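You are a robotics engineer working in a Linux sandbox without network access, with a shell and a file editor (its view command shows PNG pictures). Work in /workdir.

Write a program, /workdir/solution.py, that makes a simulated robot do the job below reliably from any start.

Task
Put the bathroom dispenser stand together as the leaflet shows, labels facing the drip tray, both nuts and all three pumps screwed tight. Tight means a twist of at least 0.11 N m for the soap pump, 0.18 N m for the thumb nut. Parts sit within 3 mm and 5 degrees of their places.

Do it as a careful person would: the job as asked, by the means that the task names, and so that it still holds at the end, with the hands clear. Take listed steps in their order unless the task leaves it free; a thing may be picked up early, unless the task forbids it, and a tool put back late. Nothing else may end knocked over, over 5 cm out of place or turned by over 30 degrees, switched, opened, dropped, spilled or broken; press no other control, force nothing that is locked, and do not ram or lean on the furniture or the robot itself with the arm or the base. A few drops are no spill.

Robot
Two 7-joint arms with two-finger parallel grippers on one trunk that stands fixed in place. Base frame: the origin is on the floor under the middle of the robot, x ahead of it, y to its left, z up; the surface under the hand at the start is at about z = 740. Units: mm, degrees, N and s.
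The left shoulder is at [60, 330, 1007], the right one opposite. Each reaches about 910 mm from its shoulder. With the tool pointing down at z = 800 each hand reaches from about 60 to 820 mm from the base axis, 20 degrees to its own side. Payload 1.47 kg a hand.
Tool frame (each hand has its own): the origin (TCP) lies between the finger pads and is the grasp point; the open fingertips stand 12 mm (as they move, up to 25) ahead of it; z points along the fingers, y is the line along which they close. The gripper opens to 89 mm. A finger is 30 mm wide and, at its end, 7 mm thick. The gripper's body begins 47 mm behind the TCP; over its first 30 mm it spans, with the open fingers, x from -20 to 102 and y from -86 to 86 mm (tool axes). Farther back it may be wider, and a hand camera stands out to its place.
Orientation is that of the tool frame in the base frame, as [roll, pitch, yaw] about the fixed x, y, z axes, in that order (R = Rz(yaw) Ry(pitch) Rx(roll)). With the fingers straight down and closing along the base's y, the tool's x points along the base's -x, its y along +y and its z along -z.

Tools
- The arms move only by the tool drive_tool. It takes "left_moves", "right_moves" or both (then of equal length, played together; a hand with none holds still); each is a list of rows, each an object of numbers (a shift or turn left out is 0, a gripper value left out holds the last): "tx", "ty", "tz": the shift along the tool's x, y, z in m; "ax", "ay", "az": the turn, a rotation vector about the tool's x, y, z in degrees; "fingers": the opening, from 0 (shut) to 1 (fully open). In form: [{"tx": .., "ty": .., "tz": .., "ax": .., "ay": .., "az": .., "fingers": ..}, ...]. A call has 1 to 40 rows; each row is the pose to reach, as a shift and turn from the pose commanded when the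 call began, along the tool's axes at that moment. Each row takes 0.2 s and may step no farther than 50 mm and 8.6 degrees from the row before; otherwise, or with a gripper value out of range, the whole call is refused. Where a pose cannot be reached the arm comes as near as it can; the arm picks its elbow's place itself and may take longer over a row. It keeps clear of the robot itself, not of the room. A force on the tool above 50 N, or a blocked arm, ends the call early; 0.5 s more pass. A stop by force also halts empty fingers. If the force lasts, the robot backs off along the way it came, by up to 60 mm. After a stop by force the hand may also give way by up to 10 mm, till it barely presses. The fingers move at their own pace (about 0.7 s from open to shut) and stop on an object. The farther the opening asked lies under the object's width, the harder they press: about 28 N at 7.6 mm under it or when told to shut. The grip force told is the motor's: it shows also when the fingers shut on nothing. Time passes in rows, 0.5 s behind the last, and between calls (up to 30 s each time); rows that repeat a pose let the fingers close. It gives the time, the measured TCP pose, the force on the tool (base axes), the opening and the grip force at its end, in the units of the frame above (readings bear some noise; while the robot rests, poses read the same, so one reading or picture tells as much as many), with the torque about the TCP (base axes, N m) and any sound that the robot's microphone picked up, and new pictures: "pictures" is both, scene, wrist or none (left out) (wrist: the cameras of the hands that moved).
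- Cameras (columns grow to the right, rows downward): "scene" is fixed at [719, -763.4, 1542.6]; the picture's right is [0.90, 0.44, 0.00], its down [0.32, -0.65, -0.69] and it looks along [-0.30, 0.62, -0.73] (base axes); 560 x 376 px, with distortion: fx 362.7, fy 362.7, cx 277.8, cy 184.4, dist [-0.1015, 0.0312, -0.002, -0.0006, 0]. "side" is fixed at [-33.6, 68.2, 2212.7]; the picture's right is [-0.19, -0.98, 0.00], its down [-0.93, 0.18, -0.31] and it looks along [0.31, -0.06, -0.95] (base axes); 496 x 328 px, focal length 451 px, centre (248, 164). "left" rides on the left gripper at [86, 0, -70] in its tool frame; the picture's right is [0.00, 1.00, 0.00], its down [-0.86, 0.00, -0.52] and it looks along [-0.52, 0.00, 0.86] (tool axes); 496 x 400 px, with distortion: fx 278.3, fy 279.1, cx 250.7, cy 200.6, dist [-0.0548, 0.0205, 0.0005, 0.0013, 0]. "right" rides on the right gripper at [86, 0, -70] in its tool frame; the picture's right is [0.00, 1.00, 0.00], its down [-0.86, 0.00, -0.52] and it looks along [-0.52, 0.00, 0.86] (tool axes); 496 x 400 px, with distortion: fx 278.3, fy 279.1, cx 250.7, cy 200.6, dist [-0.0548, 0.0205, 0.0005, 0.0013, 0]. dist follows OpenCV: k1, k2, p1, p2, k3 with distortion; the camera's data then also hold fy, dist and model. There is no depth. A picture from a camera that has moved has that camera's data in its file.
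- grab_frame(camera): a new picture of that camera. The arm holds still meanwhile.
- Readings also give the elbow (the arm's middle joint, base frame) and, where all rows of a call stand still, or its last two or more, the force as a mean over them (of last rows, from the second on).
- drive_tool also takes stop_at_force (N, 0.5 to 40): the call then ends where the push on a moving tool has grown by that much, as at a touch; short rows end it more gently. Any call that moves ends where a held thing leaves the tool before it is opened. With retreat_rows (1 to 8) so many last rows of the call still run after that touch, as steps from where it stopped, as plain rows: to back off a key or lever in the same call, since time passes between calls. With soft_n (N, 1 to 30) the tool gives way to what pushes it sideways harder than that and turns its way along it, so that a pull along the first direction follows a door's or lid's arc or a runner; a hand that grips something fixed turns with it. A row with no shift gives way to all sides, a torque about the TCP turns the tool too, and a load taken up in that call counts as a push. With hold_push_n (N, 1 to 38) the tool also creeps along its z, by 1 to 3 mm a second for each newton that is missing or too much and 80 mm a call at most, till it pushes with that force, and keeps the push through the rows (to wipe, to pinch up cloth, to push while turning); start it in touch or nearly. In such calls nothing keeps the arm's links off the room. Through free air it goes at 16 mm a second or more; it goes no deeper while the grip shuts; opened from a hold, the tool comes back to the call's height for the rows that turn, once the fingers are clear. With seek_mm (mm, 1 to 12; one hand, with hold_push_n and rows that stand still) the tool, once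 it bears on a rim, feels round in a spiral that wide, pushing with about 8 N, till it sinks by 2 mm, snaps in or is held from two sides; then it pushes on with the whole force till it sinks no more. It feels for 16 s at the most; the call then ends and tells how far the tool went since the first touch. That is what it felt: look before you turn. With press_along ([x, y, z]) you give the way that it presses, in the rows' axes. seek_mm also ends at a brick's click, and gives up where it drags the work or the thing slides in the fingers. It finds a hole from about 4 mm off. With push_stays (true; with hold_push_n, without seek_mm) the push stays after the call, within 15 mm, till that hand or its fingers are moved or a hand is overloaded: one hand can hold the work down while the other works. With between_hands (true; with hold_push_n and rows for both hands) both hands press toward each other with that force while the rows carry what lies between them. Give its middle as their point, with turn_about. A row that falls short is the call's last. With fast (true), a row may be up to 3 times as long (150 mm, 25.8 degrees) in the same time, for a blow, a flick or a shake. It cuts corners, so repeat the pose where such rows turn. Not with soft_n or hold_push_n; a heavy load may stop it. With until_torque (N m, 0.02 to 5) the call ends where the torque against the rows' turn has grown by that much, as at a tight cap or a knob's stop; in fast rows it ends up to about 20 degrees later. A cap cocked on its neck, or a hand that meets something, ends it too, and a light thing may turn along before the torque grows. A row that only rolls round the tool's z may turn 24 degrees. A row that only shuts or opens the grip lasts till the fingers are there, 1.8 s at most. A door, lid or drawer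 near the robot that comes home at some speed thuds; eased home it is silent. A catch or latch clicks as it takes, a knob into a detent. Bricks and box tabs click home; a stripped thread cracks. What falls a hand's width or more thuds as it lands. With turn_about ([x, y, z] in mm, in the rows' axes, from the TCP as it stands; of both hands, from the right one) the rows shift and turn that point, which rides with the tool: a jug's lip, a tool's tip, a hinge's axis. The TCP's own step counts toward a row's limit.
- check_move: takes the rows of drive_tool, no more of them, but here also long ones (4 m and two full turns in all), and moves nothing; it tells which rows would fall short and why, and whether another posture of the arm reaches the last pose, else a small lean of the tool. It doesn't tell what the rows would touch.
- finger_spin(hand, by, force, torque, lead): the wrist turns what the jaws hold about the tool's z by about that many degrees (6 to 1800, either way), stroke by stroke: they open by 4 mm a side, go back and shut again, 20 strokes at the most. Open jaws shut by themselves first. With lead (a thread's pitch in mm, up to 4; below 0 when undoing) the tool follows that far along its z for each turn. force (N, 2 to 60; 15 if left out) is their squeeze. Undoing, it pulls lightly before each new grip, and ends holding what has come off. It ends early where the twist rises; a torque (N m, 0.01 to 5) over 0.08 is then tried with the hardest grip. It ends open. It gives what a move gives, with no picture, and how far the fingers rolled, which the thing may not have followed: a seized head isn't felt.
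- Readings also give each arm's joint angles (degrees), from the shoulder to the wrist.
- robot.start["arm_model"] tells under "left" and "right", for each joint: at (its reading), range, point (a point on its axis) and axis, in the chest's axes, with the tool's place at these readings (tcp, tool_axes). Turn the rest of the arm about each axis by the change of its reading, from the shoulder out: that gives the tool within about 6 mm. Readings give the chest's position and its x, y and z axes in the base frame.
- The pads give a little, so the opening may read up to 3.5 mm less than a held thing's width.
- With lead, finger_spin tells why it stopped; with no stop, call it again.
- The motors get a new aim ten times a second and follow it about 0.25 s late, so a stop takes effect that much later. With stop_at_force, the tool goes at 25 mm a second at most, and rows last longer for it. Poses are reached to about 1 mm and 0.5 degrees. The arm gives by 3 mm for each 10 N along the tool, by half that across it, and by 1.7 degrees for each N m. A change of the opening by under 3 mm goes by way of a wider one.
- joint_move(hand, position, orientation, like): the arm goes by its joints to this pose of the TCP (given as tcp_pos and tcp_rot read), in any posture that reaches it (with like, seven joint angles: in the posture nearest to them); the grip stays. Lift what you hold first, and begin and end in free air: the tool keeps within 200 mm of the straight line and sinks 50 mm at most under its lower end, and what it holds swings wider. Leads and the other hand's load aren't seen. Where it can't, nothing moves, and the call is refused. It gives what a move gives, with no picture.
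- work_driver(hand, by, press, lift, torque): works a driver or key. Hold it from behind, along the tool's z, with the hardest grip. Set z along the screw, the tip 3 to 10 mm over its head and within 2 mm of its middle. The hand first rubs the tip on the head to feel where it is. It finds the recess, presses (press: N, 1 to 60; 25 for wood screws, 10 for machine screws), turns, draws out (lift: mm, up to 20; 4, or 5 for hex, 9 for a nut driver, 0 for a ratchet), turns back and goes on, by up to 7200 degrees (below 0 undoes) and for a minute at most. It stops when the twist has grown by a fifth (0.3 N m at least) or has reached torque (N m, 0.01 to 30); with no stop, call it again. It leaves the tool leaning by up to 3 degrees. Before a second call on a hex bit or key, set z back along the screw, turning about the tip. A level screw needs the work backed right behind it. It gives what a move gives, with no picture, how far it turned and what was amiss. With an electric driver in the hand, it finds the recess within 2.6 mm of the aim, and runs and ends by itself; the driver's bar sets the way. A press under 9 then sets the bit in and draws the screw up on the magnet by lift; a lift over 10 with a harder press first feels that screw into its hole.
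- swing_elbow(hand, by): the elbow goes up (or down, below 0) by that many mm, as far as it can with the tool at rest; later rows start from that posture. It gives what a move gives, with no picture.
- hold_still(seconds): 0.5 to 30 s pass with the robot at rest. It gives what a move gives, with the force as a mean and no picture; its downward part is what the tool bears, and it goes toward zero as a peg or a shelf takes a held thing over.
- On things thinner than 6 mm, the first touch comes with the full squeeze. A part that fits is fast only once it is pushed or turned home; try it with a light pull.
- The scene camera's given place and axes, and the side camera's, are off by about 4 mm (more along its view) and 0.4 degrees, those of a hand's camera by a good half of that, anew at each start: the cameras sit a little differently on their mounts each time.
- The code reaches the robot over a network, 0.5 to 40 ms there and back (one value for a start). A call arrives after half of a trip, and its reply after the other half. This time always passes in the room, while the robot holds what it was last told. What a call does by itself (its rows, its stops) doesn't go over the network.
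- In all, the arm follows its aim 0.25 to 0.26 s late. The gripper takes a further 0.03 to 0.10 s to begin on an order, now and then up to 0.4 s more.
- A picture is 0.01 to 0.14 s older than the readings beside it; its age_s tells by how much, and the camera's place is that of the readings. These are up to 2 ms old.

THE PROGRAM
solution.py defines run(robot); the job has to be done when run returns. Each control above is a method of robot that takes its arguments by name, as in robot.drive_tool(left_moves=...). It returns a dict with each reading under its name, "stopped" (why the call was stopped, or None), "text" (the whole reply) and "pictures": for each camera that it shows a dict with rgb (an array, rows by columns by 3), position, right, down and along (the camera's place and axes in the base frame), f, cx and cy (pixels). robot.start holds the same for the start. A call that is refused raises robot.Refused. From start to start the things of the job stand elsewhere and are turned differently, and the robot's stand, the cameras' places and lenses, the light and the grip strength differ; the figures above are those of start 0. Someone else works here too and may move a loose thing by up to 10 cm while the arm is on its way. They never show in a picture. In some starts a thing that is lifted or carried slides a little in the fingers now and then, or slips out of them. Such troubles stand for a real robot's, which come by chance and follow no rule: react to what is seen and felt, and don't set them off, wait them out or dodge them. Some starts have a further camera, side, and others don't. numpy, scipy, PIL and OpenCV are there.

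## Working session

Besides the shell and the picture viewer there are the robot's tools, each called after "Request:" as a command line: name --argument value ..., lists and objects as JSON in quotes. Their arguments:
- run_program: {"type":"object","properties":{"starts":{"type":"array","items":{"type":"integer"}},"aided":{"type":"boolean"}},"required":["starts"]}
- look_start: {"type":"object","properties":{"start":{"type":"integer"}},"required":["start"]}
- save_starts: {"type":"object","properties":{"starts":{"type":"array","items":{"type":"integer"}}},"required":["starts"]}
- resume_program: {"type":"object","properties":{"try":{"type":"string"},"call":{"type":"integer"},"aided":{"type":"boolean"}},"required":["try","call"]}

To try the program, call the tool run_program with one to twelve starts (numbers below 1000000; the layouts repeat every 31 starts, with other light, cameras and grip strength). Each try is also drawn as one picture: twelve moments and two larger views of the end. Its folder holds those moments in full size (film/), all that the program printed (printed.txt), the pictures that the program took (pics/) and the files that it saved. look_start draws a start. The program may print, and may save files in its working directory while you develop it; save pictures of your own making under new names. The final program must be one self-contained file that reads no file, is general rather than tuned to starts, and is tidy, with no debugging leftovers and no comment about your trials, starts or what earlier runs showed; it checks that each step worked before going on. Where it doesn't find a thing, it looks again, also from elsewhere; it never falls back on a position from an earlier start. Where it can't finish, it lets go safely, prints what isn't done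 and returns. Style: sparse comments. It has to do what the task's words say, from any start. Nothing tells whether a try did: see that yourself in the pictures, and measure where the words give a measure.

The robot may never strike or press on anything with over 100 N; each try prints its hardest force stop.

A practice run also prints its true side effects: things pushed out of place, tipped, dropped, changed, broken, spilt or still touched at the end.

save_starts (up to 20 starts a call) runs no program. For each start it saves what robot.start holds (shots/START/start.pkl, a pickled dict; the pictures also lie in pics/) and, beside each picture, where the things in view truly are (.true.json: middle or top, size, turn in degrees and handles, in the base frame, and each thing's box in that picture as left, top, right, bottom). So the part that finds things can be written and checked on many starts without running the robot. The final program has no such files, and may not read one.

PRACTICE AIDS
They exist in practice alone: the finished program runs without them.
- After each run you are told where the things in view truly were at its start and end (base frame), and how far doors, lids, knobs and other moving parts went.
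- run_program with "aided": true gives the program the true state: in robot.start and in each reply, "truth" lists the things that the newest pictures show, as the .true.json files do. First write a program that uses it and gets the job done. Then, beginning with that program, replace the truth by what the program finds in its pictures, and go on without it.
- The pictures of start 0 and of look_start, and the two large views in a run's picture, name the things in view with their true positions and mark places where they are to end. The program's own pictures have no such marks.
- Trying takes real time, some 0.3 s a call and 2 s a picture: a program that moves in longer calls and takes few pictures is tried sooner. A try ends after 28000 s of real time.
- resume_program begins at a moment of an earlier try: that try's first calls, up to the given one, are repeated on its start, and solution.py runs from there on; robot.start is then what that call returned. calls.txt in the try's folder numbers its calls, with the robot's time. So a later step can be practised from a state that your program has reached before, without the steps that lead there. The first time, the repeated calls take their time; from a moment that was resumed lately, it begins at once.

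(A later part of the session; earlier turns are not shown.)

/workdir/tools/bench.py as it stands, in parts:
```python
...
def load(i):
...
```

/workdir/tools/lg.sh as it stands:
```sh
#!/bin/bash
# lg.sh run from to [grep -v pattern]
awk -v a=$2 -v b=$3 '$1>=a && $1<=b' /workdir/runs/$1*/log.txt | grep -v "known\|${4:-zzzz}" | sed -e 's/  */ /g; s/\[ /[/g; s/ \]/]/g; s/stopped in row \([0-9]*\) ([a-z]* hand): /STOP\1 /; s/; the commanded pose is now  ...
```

```bash
cd /workdir; W=230 tools/lg.sh 031_start141 385 437 "support\|evidence\| fit \|best_fit\|install" | head -60
```

```text
 385 691.6 look right [429.2 79.9 1075.9]
 385 691.6 = in_hand True soap pump [448.3 52.1 937.8] yaw-23.6 tilt31.4 | true [445.0, 53.0, 938.0] -22.0 39 err[3.3 -0.9 -0.2] [1.5 0 -9.4] 
 385 691.6 = check_stand 
 386 694.3 > r d4 [3.3 0 -8.7 0 31 0] @[445 66.8 971.8] q[66 45 10 88 -82 117 135] F[0 -1.1 -0.5] T[0.02, -0.03, 0.01] w31.8
 386 694.3 lower 3 True
 387 695.9 > r d2 [-27.8 0 -3.2 0 0 0] {f6} @[444.4 67.5 944] q[66 49 10 87 -82 116 138] F[-1.1 0.1 -0.7] T[-0.01, 0.04, 0.01] w31.8
 388 696.7 > r d1 [1.4 0.8 0.5 0.4 0.3 -0.1] {f6} @[444 66 945.9] q[66 48 10 88 -82 116 138] F[0.4 1.7 -0.8] T[-0.01, -0.02, 0.0] w31.8
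 389 697.9 > r d3 [-64 -0.9 -7.9 -0.4 -0.3 0.1] {f6} @[444.2 66.7 941.7] q[66 49 10 88 -82 116 138] F[-0.6 0.4 1.5] T[0.0, 0.02, -0.01] w31.8 STOP1  changed by as much as was asked; the commanded pose now lies on the row's line, a
 390 710.1 > r d2 [0 0 0 0 0 0] {'hp': 9, 'seek_mm': 4, '} @[440.3 62.3 926] q[66 50 9 88 -81 116 140] F[-0.1 -1.1 1.7] T[-0.06, 0.08, -0.03] w31.8 the right tool went since the first touch: [-4.1, -4.6, -15.4] STOP2 it sank and b
 390 710.1 = lower False 
 391 711.8 > r d2 [47.5 -5.8 5.7 0.4 -0.3 -0.1] @[444.4 67.4 974.4] q[67 45 9 89 -82 116 135] F[-0.1 0 -0.5] T[-0.02, -0.01, 0.01] w31.8
 392 711.8 look right [382.4 120.4 1053.8]
 392 711.8 = in_hand True soap pump [449.5 51.5 952.4] yaw-25.7 tilt8.6 | true [448.0, 51.0, 952.0] -26.0 12 err[1.5 0.5 0.4] [3.5 0 -20] 
 392 711.8 = check_stand 
 393 714.4 > r d2 [-2.3 0.1 0.2 0 8.4 0.1] @[445.3 66.6 973] q[69 49 6 88 -86 120 136] F[0.6 -0.1 0.4] T[0.01, 0.01, 0.02] w31.8
 393 714.4 lower 3 True
 394 716.1 > r d2 [-27.1 0 -7.2 0 0 0] {f6} @[444.8 66.5 943.7] q[69 53 6 86 -85 120 138] F[0.4 0.1 0.4] T[0.01, 0.01, 0.03] w31.8
 395 719.2 > r d3 [-60.9 0.1 -16.2 0 0 0] {f6} @[444.6 66.2 881.3] q[69 61 5 81 -84 119 143] F[-0.1 -0.1 0] T[-0.05, -0.02, 0.0] w31.8
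 396 719.9 > r d1 [-2.9 0 -0.8 0 0 0] {f6} @[444.8 66.2 877.9] q[69 62 5 81 -83 119 143] F[-0.4 0.3 -0.3] T[-0.02, -0.02, -0.02] w31.8
 397 721.2 > r d4 [-13.8 0 -3.7 0 0 0] {f6} @[445.1 66.5 873.1] q[69 63 5 80 -83 119 143] F[-0.2 -0.1 0.9] T[0.06, 0.02, 0.05] w31.8 STOP4  changed by as much as was asked; the commanded pose now lies on the row's line, as far alo
 397 721.2 = lower True 
 398 722.2 > r d1 [0 0 0 0 0 0] @[444.3 67.3 873] q[69 63 5 80 -83 119 143] F[-0.7 1.2 -0.3] T[0.11, 0.02, 0.07] w39.7
 399 723.3 > r d3 [15.1 -0.1 -58.1 0 0 0] @[399.8 104.4 873] q[75 67 6 72 -82 123 139] F[0.5 -0.1 -0.3] T[0.03, 0.03, -0.01] w39.2
 399 723.3 = put soap pump [451.7 48.2 851] yaw-26.0 | true [448.0, 51.0, 952.0] -26.0 12 err[3.7 -2.8 -101] cpu4
 399 723.3 = bring soap pump [451.7 48.2 851] yaw-26.0 | true [448.0, 51.0, 952.0] -26.0 12 err[3.7 -2.8 -101] cpu6
 399 723.3 aim_spout soap pump [451.7 48.2 851] yaw-26.0 | true [448.0, 51.0, 952.0] -26.0 12 err[3.7 -2.8 -101]
 400 726.5 > r d17 [88.1 15.5 18.2 10.7 -70.3 -4.4] @[397.4 105.2 929.5] q[38 88 70 83 -162 161 108] F[0 0.7 -0.2] T[0.0, -0.02, -0.01] w0.0 right hand out of reach, approached as far as the arm can: row 3 (row 3: the arm would me
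 401 727.2 > r d1 [0 0 0 0 0 0] @[397.5 105.2 929.2] q[38 88 70 83 -162 161 108] F[-0.1 0 -0.4] T[0.02, -0.01, -0.02] w0.0
 402 728.0 > r swing0 {'by': 300} @[397.5 105.2 929.1] q[38 88 70 83 -162 161 108] F[0.8 0.2 0.1] T[0.01, 0.0, 0.0] w0.0 right hand out of reach, approached as far as the arm can: row 1
 403 728.9 > r d15 [33.4 13.9 5.3 10.7 -70.4 -4.1] @[397.5 105.2 929.2] q[38 88 70 83 -162 161 108] F[-0.2 -0.5 0.4] T[-0.01, 0.02, -0.02] w0.0 right hand out of reach, approached as far as the arm can: row 1 (row 1: the arm would
 404 729.6 > r d1 [0 0 0 0 0 0] @[397.5 105.2 929.2] q[38 88 70 83 -162 161 108] F[0 -0.3 0] T[-0.05, 0.01, -0.01] w0.0
 405 730.5 > r swing0 {'by': 300} @[397.5 105.2 929.2] q[38 88 70 83 -162 161 108] F[-0.2 0.8 -0.5] T[0.0, 0.0, -0.01] w0.0 right hand out of reach, approached as far as the arm can: row 1
 406 731.3 > r d15 [33.4 13.9 5.3 10.6 -70.4 -4.1] @[397.5 105.2 929.2] q[38 88 70 83 -162 161 108] F[0.2 -0.5 0] T[0.03, 0.0, 0.02] w0.0 right hand out of reach, approached as far as the arm can: row 1 (row 1: the arm would meet 
 407 732.0 > r d1 [0 0 0 0 0 0] @[397.5 105.2 929.2] q[38 88 70 83 -162 161 108] F[0 0 0.5] T[0.0, 0.0, -0.02] w0.0
 407 732.0 !! aim_spout the right arm was stopped on its way
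 407 732.0 !! fasten the right arm was stopped on its way
 407 732.0 recover
 407 732.0 review
 407 732.0 measure_stand
 408 733.1 > r swing0 {'by': 300} @[397.5 105.2 929.2] q[38 88 70 83 -162 161 108] F[0.9 0 -0.3] T[-0.03, -0.02, 0.01] w0.0 right hand out of reach, approached as far as the arm can: row 1
 409 733.8 > r d12 [-26.7 37 -35.7 -19.4 -64.9 6.2] @[397.5 105.2 929.2] q[38 88 70 83 -162 161 108] F[-0.9 0.5 -0.7] T[0.01, 0.01, 0.01] w0.0 right hand out of reach, approached as far as the arm can: row 1 (row 1: the arm would 
 410 734.6 > r d1 [0 0 0 0 0 0] @[397.5 105.2 929.2] q[38 88 70 83 -162 161 108] F[0.1 0.2 0.3] T[0.04, 0.0, -0.01] w0.0
 411 735.4 > r swing0 {'by': 300} @[397.5 105.2 929.2] q[38 88 70 83 -162 161 108] F[-0.6 -0.6 0.7] T[0.0, 0.01, 0.0] w0.0 right hand out of reach, approached as far as the arm can: row 1
 412 736.2 > r d12 [-26.7 36.9 -35.7 -19.5 -64.9 6.3] @[397.5 105.2 929.2] q[38 88 70 83 -162 161 108] F[0.4 0 0.5] T[0.0, 0.0, 0.0] w0.0 right hand out of reach, approached as far as the arm can: row 1 (row 1: the arm would meet 
 413 736.9 > r d1 [0 0 0 0 0 0] @[397.5 105.2 929.2] q[38 88 70 83 -162 161 108] F[-0.3 -0.3 -0.2] T[0.03, 0.0, 0.01] w0.0
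 414 737.8 > r swing0 {'by': 300} @[397.5 105.2 929.2] q[38 88 70 83 -162 161 108] F[0.2 -0.2 -0.7] T[0.0, 0.02, 0.0] w0.0 right hand out of reach, approached as far as the arm can: row 1
 415 738.5 > r d12 [-26.7 36.9 -35.7 -19.5 -64.9 6.3] @[397.5 105.2 929.2] q[38 88 70 83 -162 161 108] F[-0.4 0 -0.6] T[0.07, 0.01, 0.01] w0.0 right hand out of reach, approached as far as the arm can: row 1 (row 1: the arm would 
 416 739.3 > r d1 [0 0 0 0 0 0] @[397.5 105.2 929.2] q[38 88 70 83 -162 161 108] F[0 0 0.7] T[0.01, 0.04, 0.01] w0.0
 416 739.3 !! measure_stand the right arm was stopped on its way
 416 739.3 !! review the right arm was stopped on its way
 416 739.3 !! recover the right arm was stopped on its way
 416 739.3 recover
 416 739.3 review
 416 739.3 measure_stand
 417 740.3 > r swing0 {'by': 300} @[397.5 105.2 929.2] q[38 88 70 83 -162 161 108] F[-0.3 0.3 0.4] T[0.03, -0.01, -0.03] w0.0 right hand out of reach, approached as far as the arm can: row 1
 418 741.1 > r d12 [-26.7 36.9 -35.7 -19.5 -64.9 6.3] @[397.5 105.2 929.2] q[38 88 70 83 -162 161 108] F[-0.9 0.3 -0.2] T[0.01, 0.02, 0.0] w0.0 right hand out of reach, approached as far as the arm can: row 1 (row 1: the arm would
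 419 741.8 > r d1 [0 0 0 0 0 0] @[397.5 105.2 929.2] q[38 88 70 83 -162 161 108] F[-0.6 -0.4 0] T[0.01, 0.02, 0.04] w0.0
 420 742.7 > r swing0 {'by': 300} @[397.5 105.2 929.2] q[38 88 70 83 -162 161 108] F[0.9 -0.1 -0.1] T[-0.02, -0.02, 0.01] w0.0 right hand out of reach, approached as far as the arm can: row 1
 421 743.4 > r d12 [-26.7 37 -35.7 -19.4 -64.9 6.2] @[397.5 105.2 929.2] q[38 88 70 83 -162 161 108] F[-0.5 -0.3 -0.1] T[0.0, 0.0, 0.0] w0.0 right hand out of reach, approached as far as the arm can: row 1 (row 1: the arm would me
 422 744.2 > r d1 [0 0 0 0 0 0] @[397.5 105.2 929.2] q[38 88 70 83 -162 161 108] F[-0.4 -0.5 0.8] T[0.0, -0.01, 0.01] w0.0
```

```bash
cd /workdir; grep -E "^ 40[0-3] " runs/031_start141/log.txt | grep "> r" | cut -c150-900; echo; grep -h -o "the arm would meet[^;)]*" runs/0[23]*/log.txt | sed 's/[0-9.]\+/N/g' | sort | uniq -c; for f in runs/02[5-9]*/log.txt runs/03*/log.txt; do n=$(grep -c "would meet" $f); [ $n -gt 0 ] && echo $f $n $(grep "would meet" $f | awk '{print $1}' | head -8); done; python3 - <<'E'
import pickle
s=pickle.load(open('/workdir/shots/17/start.pkl','rb'))
print([k for k in s]); print(s['text'][:1500])
E
```

```text
 -0.02, -0.01] w0.0 right hand out of reach, approached as far as the arm can: row 3 (row 3: the arm would meet the other arm; short by 19.0 mm and 0.0 degrees)
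0
t of reach, approached as far as the arm can: row 1
1, 0.02, -0.02] w0.0 right hand out of reach, approached as far as the arm can: row 1 (row 1: the arm would meet the other arm; short by 22.0 mm and 0.0 degrees)

     13 the arm would meet the other arm
runs/030_start41/log.txt 1 771
runs/031_start141/log.txt 12 400 403 406 409 412 415 418 421
['stopped', 'text', 'time_s', 'left_tcp_pos', 'left_tcp_rot', 'left_ft_force', 'left_torque', 'left_grip_width', 'left_gripper_force', 'left_joint angles', 'left_elbow', 'right_tcp_pos', 'right_tcp_rot', 'right_ft_force', 'right_torque', 'right_grip_width', 'right_gripper_force', 'right_joint angles', 'right_elbow', 'chest position', 'chest axes', 'pictures', 'arm_model']
time_s: 0.0
left_tcp_pos: [359.8, 154.3, 1148.1]
left_tcp_rot: [-180.0, 0.0, -179.9]
left_ft_force: [0.3, 0.1, 0.4]
left_torque: [0.01, 0.01, 0.01]
left_grip_width: 88.9
left_gripper_force: 0.1
left_joint angles: [64.4, -26.0, -24.2, 109.3, -10.4, 94.6, -138.4]
left_elbow: [44.1, 416.5, 1290.0]
right_tcp_pos: [406.8, -220.4, 1102.7]
right_tcp_rot: [-180.0, 0.0, -179.9]
right_ft_force: [0.6, 0.0, 0.6]
right_torque: [0.02, -0.03, 0.02]
right_grip_width: 88.8
right_gripper_force: 0.0
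right_joint angles: [78.9, -34.3, -43.4, 115.0, -22.8, 91.2, -139.6]
right_elbow: [69.4, -471.5, 1269.7]
chest position: [0.0, 0.0, 1007.0]
chest axes: [[1.0, 0.0004, 0.0], [-0.0004, 1.0, 0.0], [0.0, 0.0, 1.0]]
```

View /workdir/runs/031_start141/film.png

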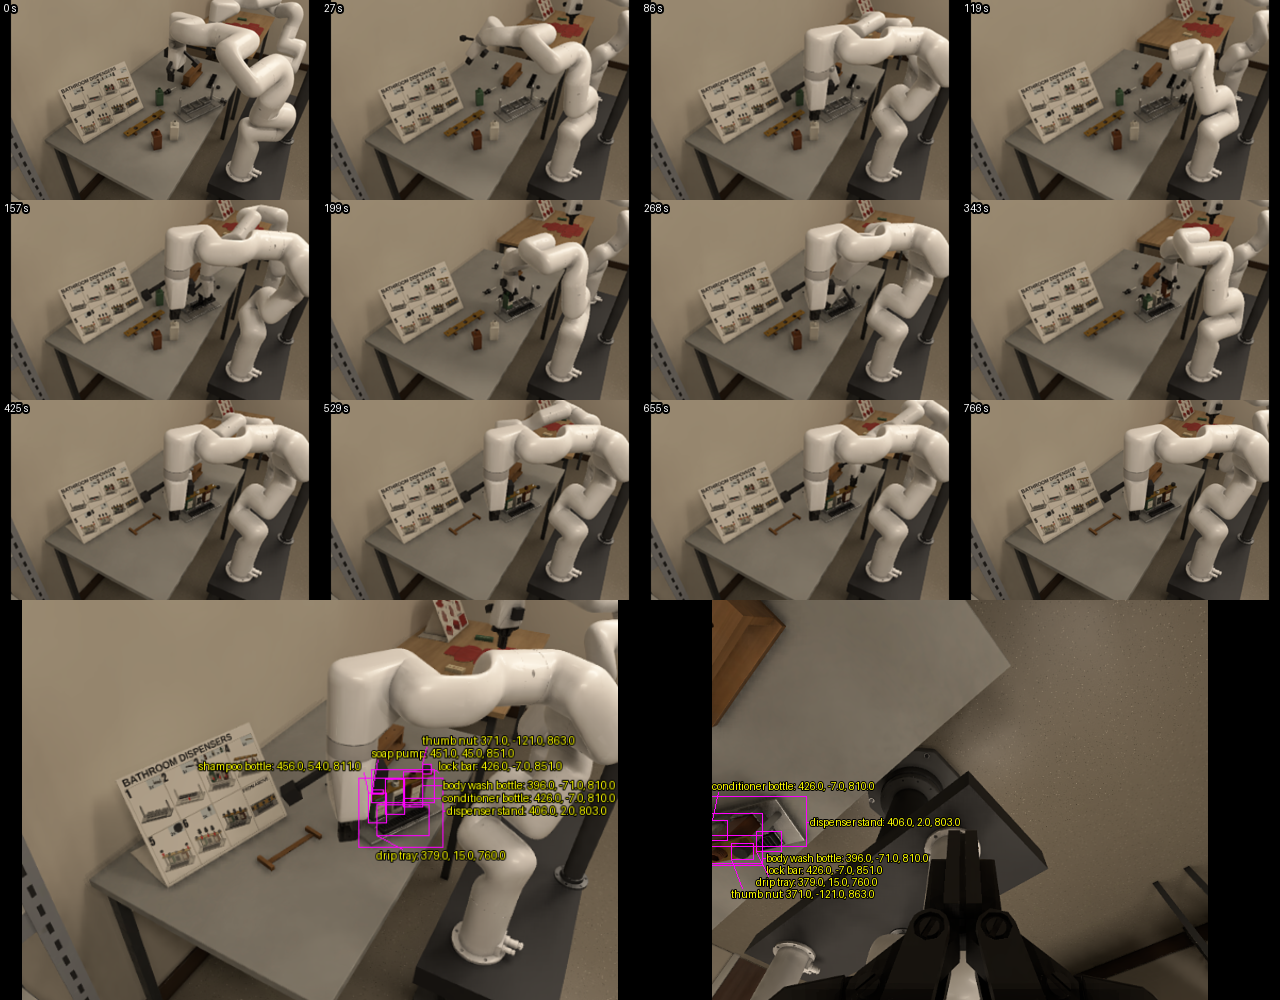

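```bash
cd /workdir; wc -l src/*.py; cat src/p4_arm.py
```

```text
   346 src/p1_geometry.py
   144 src/p2_parts.py
   415 src/p3_fit.py
   220 src/p4_arm.py
   424 src/p5_room.py
   250 src/p6_cell.py
   481 src/p7_job.py
    77 src/x_base.py
    84 src/x_debug.py
    72 src/x_lab.py
    41 src/x_stress.py
  2554 total


# ---------------------------------------------------------------- arms

FELL_SHORT = "the hand fell short"


def about(axis, point, angles):
    """Poses that turn about a line, one for each angle."""
    poses = np.tile(np.eye(4), (len(angles), 1, 1))
    poses[:, :3, :3] = Rotation.from_rotvec(np.outer(angles, axis), degrees=True).as_matrix()
    poses[:, :3, 3] = point - poses[:, :3, :3] @ point
    return poses


def signed_angle(a, b, axis):
    return np.degrees(np.arctan2(np.sum(np.cross(a, b) * axis, -1), np.sum(a * b, -1)))


class Chain:
    """An arm's kinematics. Its postures keep the elbow up, in the plane of shoulder and wrist."""

    def __init__(self, model, chest):
        self.limits = np.array(model["range"], float)
        self.axes, self.points = unit(model["axis"]) @ chest[:3, :3].T, apply(chest, model["point"])
        self.tool = chest @ frame(aimed(model["tool_axes"][2], model["tool_axes"][0]), model["tcp"])
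        links = self.links(-np.array([model["at"]]))[0]
        self.axes = np.einsum("kij,kj->ki", links[:, :3, :3], self.axes)
        self.points = np.einsum("kij,kj->ki", links[:, :3, :3], self.points) + links[:, :3, 3]
        self.tool, self.shoulder = links[6] @ self.tool, self.points[1]

    def links(self, joints):
        steps = [about(*joint) for joint in zip(self.axes, self.points, np.transpose(joints))]
        return np.stack(list(itertools.accumulate(steps, np.matmul)), 1)

    def forward(self, joints):
        return self.links(joints)[:, 6] @ self.tool

    def reaching(self, wrist):
        """Azimuth, upper arm's rise and forearm's rise that bring the wrist here, and the reach left over."""
        upper, fore = (d[0] + 1j * d[2] for d in (self.points[3] - self.shoulder, self.points[5] - self.points[3]))
        d = wrist - self.shoulder
        span = norm(d[..., :2]) + 1j * d[..., 2]
        cosine = (abs(upper) ** 2 + abs(span) ** 2 - abs(fore) ** 2) / (2 * abs(upper) * abs(span))
        elbow = abs(upper) * np.exp(1j * (np.angle(span) + np.arccos(np.clip(cosine, -1, 1))))
        spare = abs(upper) + abs(fore) - abs(span)
        return np.arctan2(d[..., 1], d[..., 0]), np.angle(elbow / upper), np.angle((span - elbow) / fore), spare

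    def solve(self, poses, near=None, spare=6):
        """Joint angles for each pose; NaN where it is out of reach."""
        def wrist(moves):
            point = moves[..., :3, :3] @ self.points[5] + moves[..., :3, 3]
            azimuth, upper, fore, left = self.reaching(point)
            rise = fore + np.arctan2(self.axes[4, 2], self.axes[4, 0])
            forearm = np.stack([np.cos(rise) * np.cos(azimuth), np.cos(rise) * np.sin(azimuth), np.sin(rise)], -1)
            return azimuth, upper, fore, left, forearm, moves[..., :3, :3] @ self.axes[5]

        moves = np.reshape(poses, (-1, 4, 4)) @ inverse(self.tool)
        rolls = np.linspace(*self.limits[6] + [4, -4], 58)
        *_, forearm, hinge = wrist(moves[:, None] @ about(self.axes[6], self.points[6], -rolls))
        skew = np.sum(forearm * hinge, -1)
        rows, cols = np.nonzero(skew[:, :-1] * skew[:, 1:] < 0)
        result = np.full((len(moves), 7), np.nan)
        if not len(rows):
            return result
        roll = rolls[cols] + (rolls[1] - rolls[0]) * skew[rows, cols] / (skew[rows, cols] - skew[rows, cols + 1])
        azimuth, upper, fore, left, forearm, hinge = wrist(moves[rows] @ about(self.axes[6], self.points[6], -roll))
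        level = np.c_[-np.sin(azimuth), np.cos(azimuth), 0 * azimuth] * self.axes[5, 1]
        ahead = moves[rows, :3, :3] @ self.axes[6]
        joints = np.c_[np.degrees(azimuth) * self.axes[0, 2], -np.degrees(upper) * self.axes[1, 1], 0 * roll,
                       np.degrees(upper - fore) * self.axes[3, 1], signed_angle(level, hinge, forearm),
                       signed_angle(forearm * (self.axes[4] @ self.axes[6]), ahead, hinge), roll]
        joints[:, 3] = (joints[:, 3] + 90) % 360 - 90
        good = (left > spare) & np.all((joints > self.limits[:, 0] + 4) & (joints < self.limits[:, 1] - 4), 1)
        if near is None:
            cost = np.abs(joints[:, 4])
        else:
            cost = np.abs(joints - np.broadcast_to(near, result.shape)[rows]).max(1)
        order = np.argsort(-cost[good])
        result[rows[good][order]] = joints[good][order]
        return result


class Arm:
    """One arm's readings and moves. Its aim is the pose last commanded."""

    def __init__(self, robot, state, side):
        self.robot, self.state, self.side = robot, state, side
        self.outward = 1 if side == "left" else -1
        chest = frame(np.transpose(state["chest axes"]), state["chest position"])
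        self.chain = Chain(state["arm_model"][side], chest)
        self.mount, self.aim, self.asked, self.held = np.zeros(6), self.pose, self.opening, None

    def reading(self, name):
        return np.array(self.state[f"{self.side}_{name}"], float)

    @property
    def pose(self):
        return frame(Rotation.from_euler("xyz", self.reading("tcp_rot"), degrees=True).as_matrix(),
                     self.reading("tcp_pos"))

    @property
    def joints(self):
        return self.reading("joint angles")

    @property
    def posture(self):
        """The joint angles that the chain gives for the aim."""
        joints = self.chain.solve(self.aim, self.joints, spare=0)[0]
        return joints if np.abs(joints - self.joints).max() < 90 else self.joints

    @property
    def opening(self):
        return float(self.reading("grip_width"))

    @property
    def empty(self):
        return self.opening < 2

    @property
    def wound(self):
        """The last joint's angle, counted clockwise as seen from behind the hand."""
        return self.joints[6] * np.sign(self.chain.axes[6] @ self.chain.tool[:3, 2])

    def call(self, name, **arguments):
        try:
            reply = getattr(self.robot, name)(**arguments)
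        except self.robot.Refused as refusal:
            raise Trouble(f"the {self.side} arm refused {name}: {refusal}") from refusal
        self.state.update(reply)
        return reply

    def look(self, table_from):
        picture = self.call("grab_frame", camera=self.side)["pictures"][self.side]
        return View(picture, self.mount, self.pose, self.opening, table_from)

    def send(self, twists, **options):
        rows = [dict(zip(("tx", "ty", "tz", "ax", "ay", "az"), (twist / np.repeat([1000, 1], 3)).tolist()),
                     fingers=float(np.clip(self.asked / OPEN, 0, 1))) for twist in np.array(twists, float)]
        return self.call("drive_tool", **{f"{self.side}_moves": rows}, **options)["stopped"]

    @property
    def lag(self):
        """How far the hand is from its aim, beyond what the force on it explains."""
        return norm((self.aim - self.pose)[:3, 3]) - 0.3 * norm(self.reading("ft_force"))

    def drive(self, twists, **options):
        """Sends rows of shift and turn from the aim; gives the reason if it was stopped."""
        stopped = self.send(twists, **options)
        self.aim = self.aim @ shift(*twists[-1][:3]) @ turn(*twists[-1][3:])
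        if not stopped and "hold_push_n" not in options and self.lag > 4:
            stopped = self.send([np.zeros(6)])
        if not stopped and "hold_push_n" not in options:
            stopped = FELL_SHORT if self.lag > 15 or norm(rotation_between(self.aim, self.pose)) > 8 else None
        if stopped or "hold_push_n" in options or self.lag > 4:
            self.aim = self.pose
        if self.held and self.empty:
            raise Trouble(f"the {self.held.name} slipped out")
        return stopped

    def follow(self, poses, **options):
        for first in range(0, len(poses), 40):
            steps = [inverse(self.aim) @ pose for pose in poses[first:first + 40]]
            stopped = self.drive([np.r_[step[:3, 3], rotation_between(np.eye(4), step)] for step in steps], **options)
            if stopped:
                return stopped
        return None

    def line(self, goal, step=25, **options):
        far, angle = norm(goal[:3, 3] - self.aim[:3, 3]), norm(rotation_between(self.aim, goal))
        count = int(max(far / step, angle / min(8, step))) + 1
        return self.follow([blend(self.aim, goal, (i + 1) / count) for i in range(count)], **options)

    def slide(self, way, **options):
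        return self.line(shift(*way) @ self.aim, **options)

    def line_up(self, goal, within=0.6, angle=0.4, **options):
        """Corrects what the readings show to be left of the way to the goal. Small moves overshoot."""
        for attempt in range(5):
            offset, askew = (goal - self.pose)[:3, 3], rotation_between(self.pose, goal)
            askew *= norm(askew) > angle and attempt < 2
            if norm(offset * [1, 1, 0.3]) < within and not askew.any():
                break
            offset *= np.interp(norm(offset), (1.5, 3), (0.7, 1))
            stopped = self.line(nudged(self.aim, np.r_[offset, askew]), **options)
            if stopped or norm(self.reading("ft_force")[:2]) > 4:
                return stopped
        return None

    def raise_elbow(self):
        if abs(self.joints[2]) > 35:
            self.call("swing_elbow", hand=self.side, by=300)

    def travel(self, path, room):
        """Drives the tool along the poses that these postures give, slowly where there is little room."""
        poses = self.chain.forward(path)
        turns = Rotation.from_matrix(poses[1:, :3, :3] @ np.swapaxes(poses[:-1, :3, :3], 1, 2)).magnitude()
        rows = np.max([norm(np.diff(poses[:, :3, 3], axis=0)) / 47, np.degrees(turns) / 8.1,
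                       np.abs(np.diff(path, axis=0)).max(1) / 11], 0)
        room = ndimage.minimum_filter1d(np.r_[10, room[1:-1], 10], 7)
        done = np.r_[0, np.cumsum(rows * np.interp(room[1:], (8, 30), (2.2, 1)) + 1e-6)]
        marks = np.linspace(0, done[-1], int(done[-1]) + 2)[1:]
        return self.follow(self.chain.forward(np.transpose([np.interp(marks, done, angles) for angles in path.T])))

    def roll(self, angle, step=23.5, **options):
        count = int(abs(angle) / step) + 1
        return self.drive([(0, 0, 0, 0, 0, angle * (i + 1) / count) for i in range(count)], **options)

    def grip(self, opening):
        self.asked = opening
        self.drive([np.zeros(6)])
        return self.opening

    def jump(self, joints):
        goal = self.chain.forward(joints[None])[0]
        angles = Rotation.from_matrix(goal[:3, :3]).as_euler("xyz", degrees=True)
        stopped = self.call("joint_move", hand=self.side, position=goal[:3, 3].tolist(),
                            orientation=angles.tolist(), like=joints.tolist())["stopped"]
        self.aim = self.pose if stopped else goal
        return stopped
```

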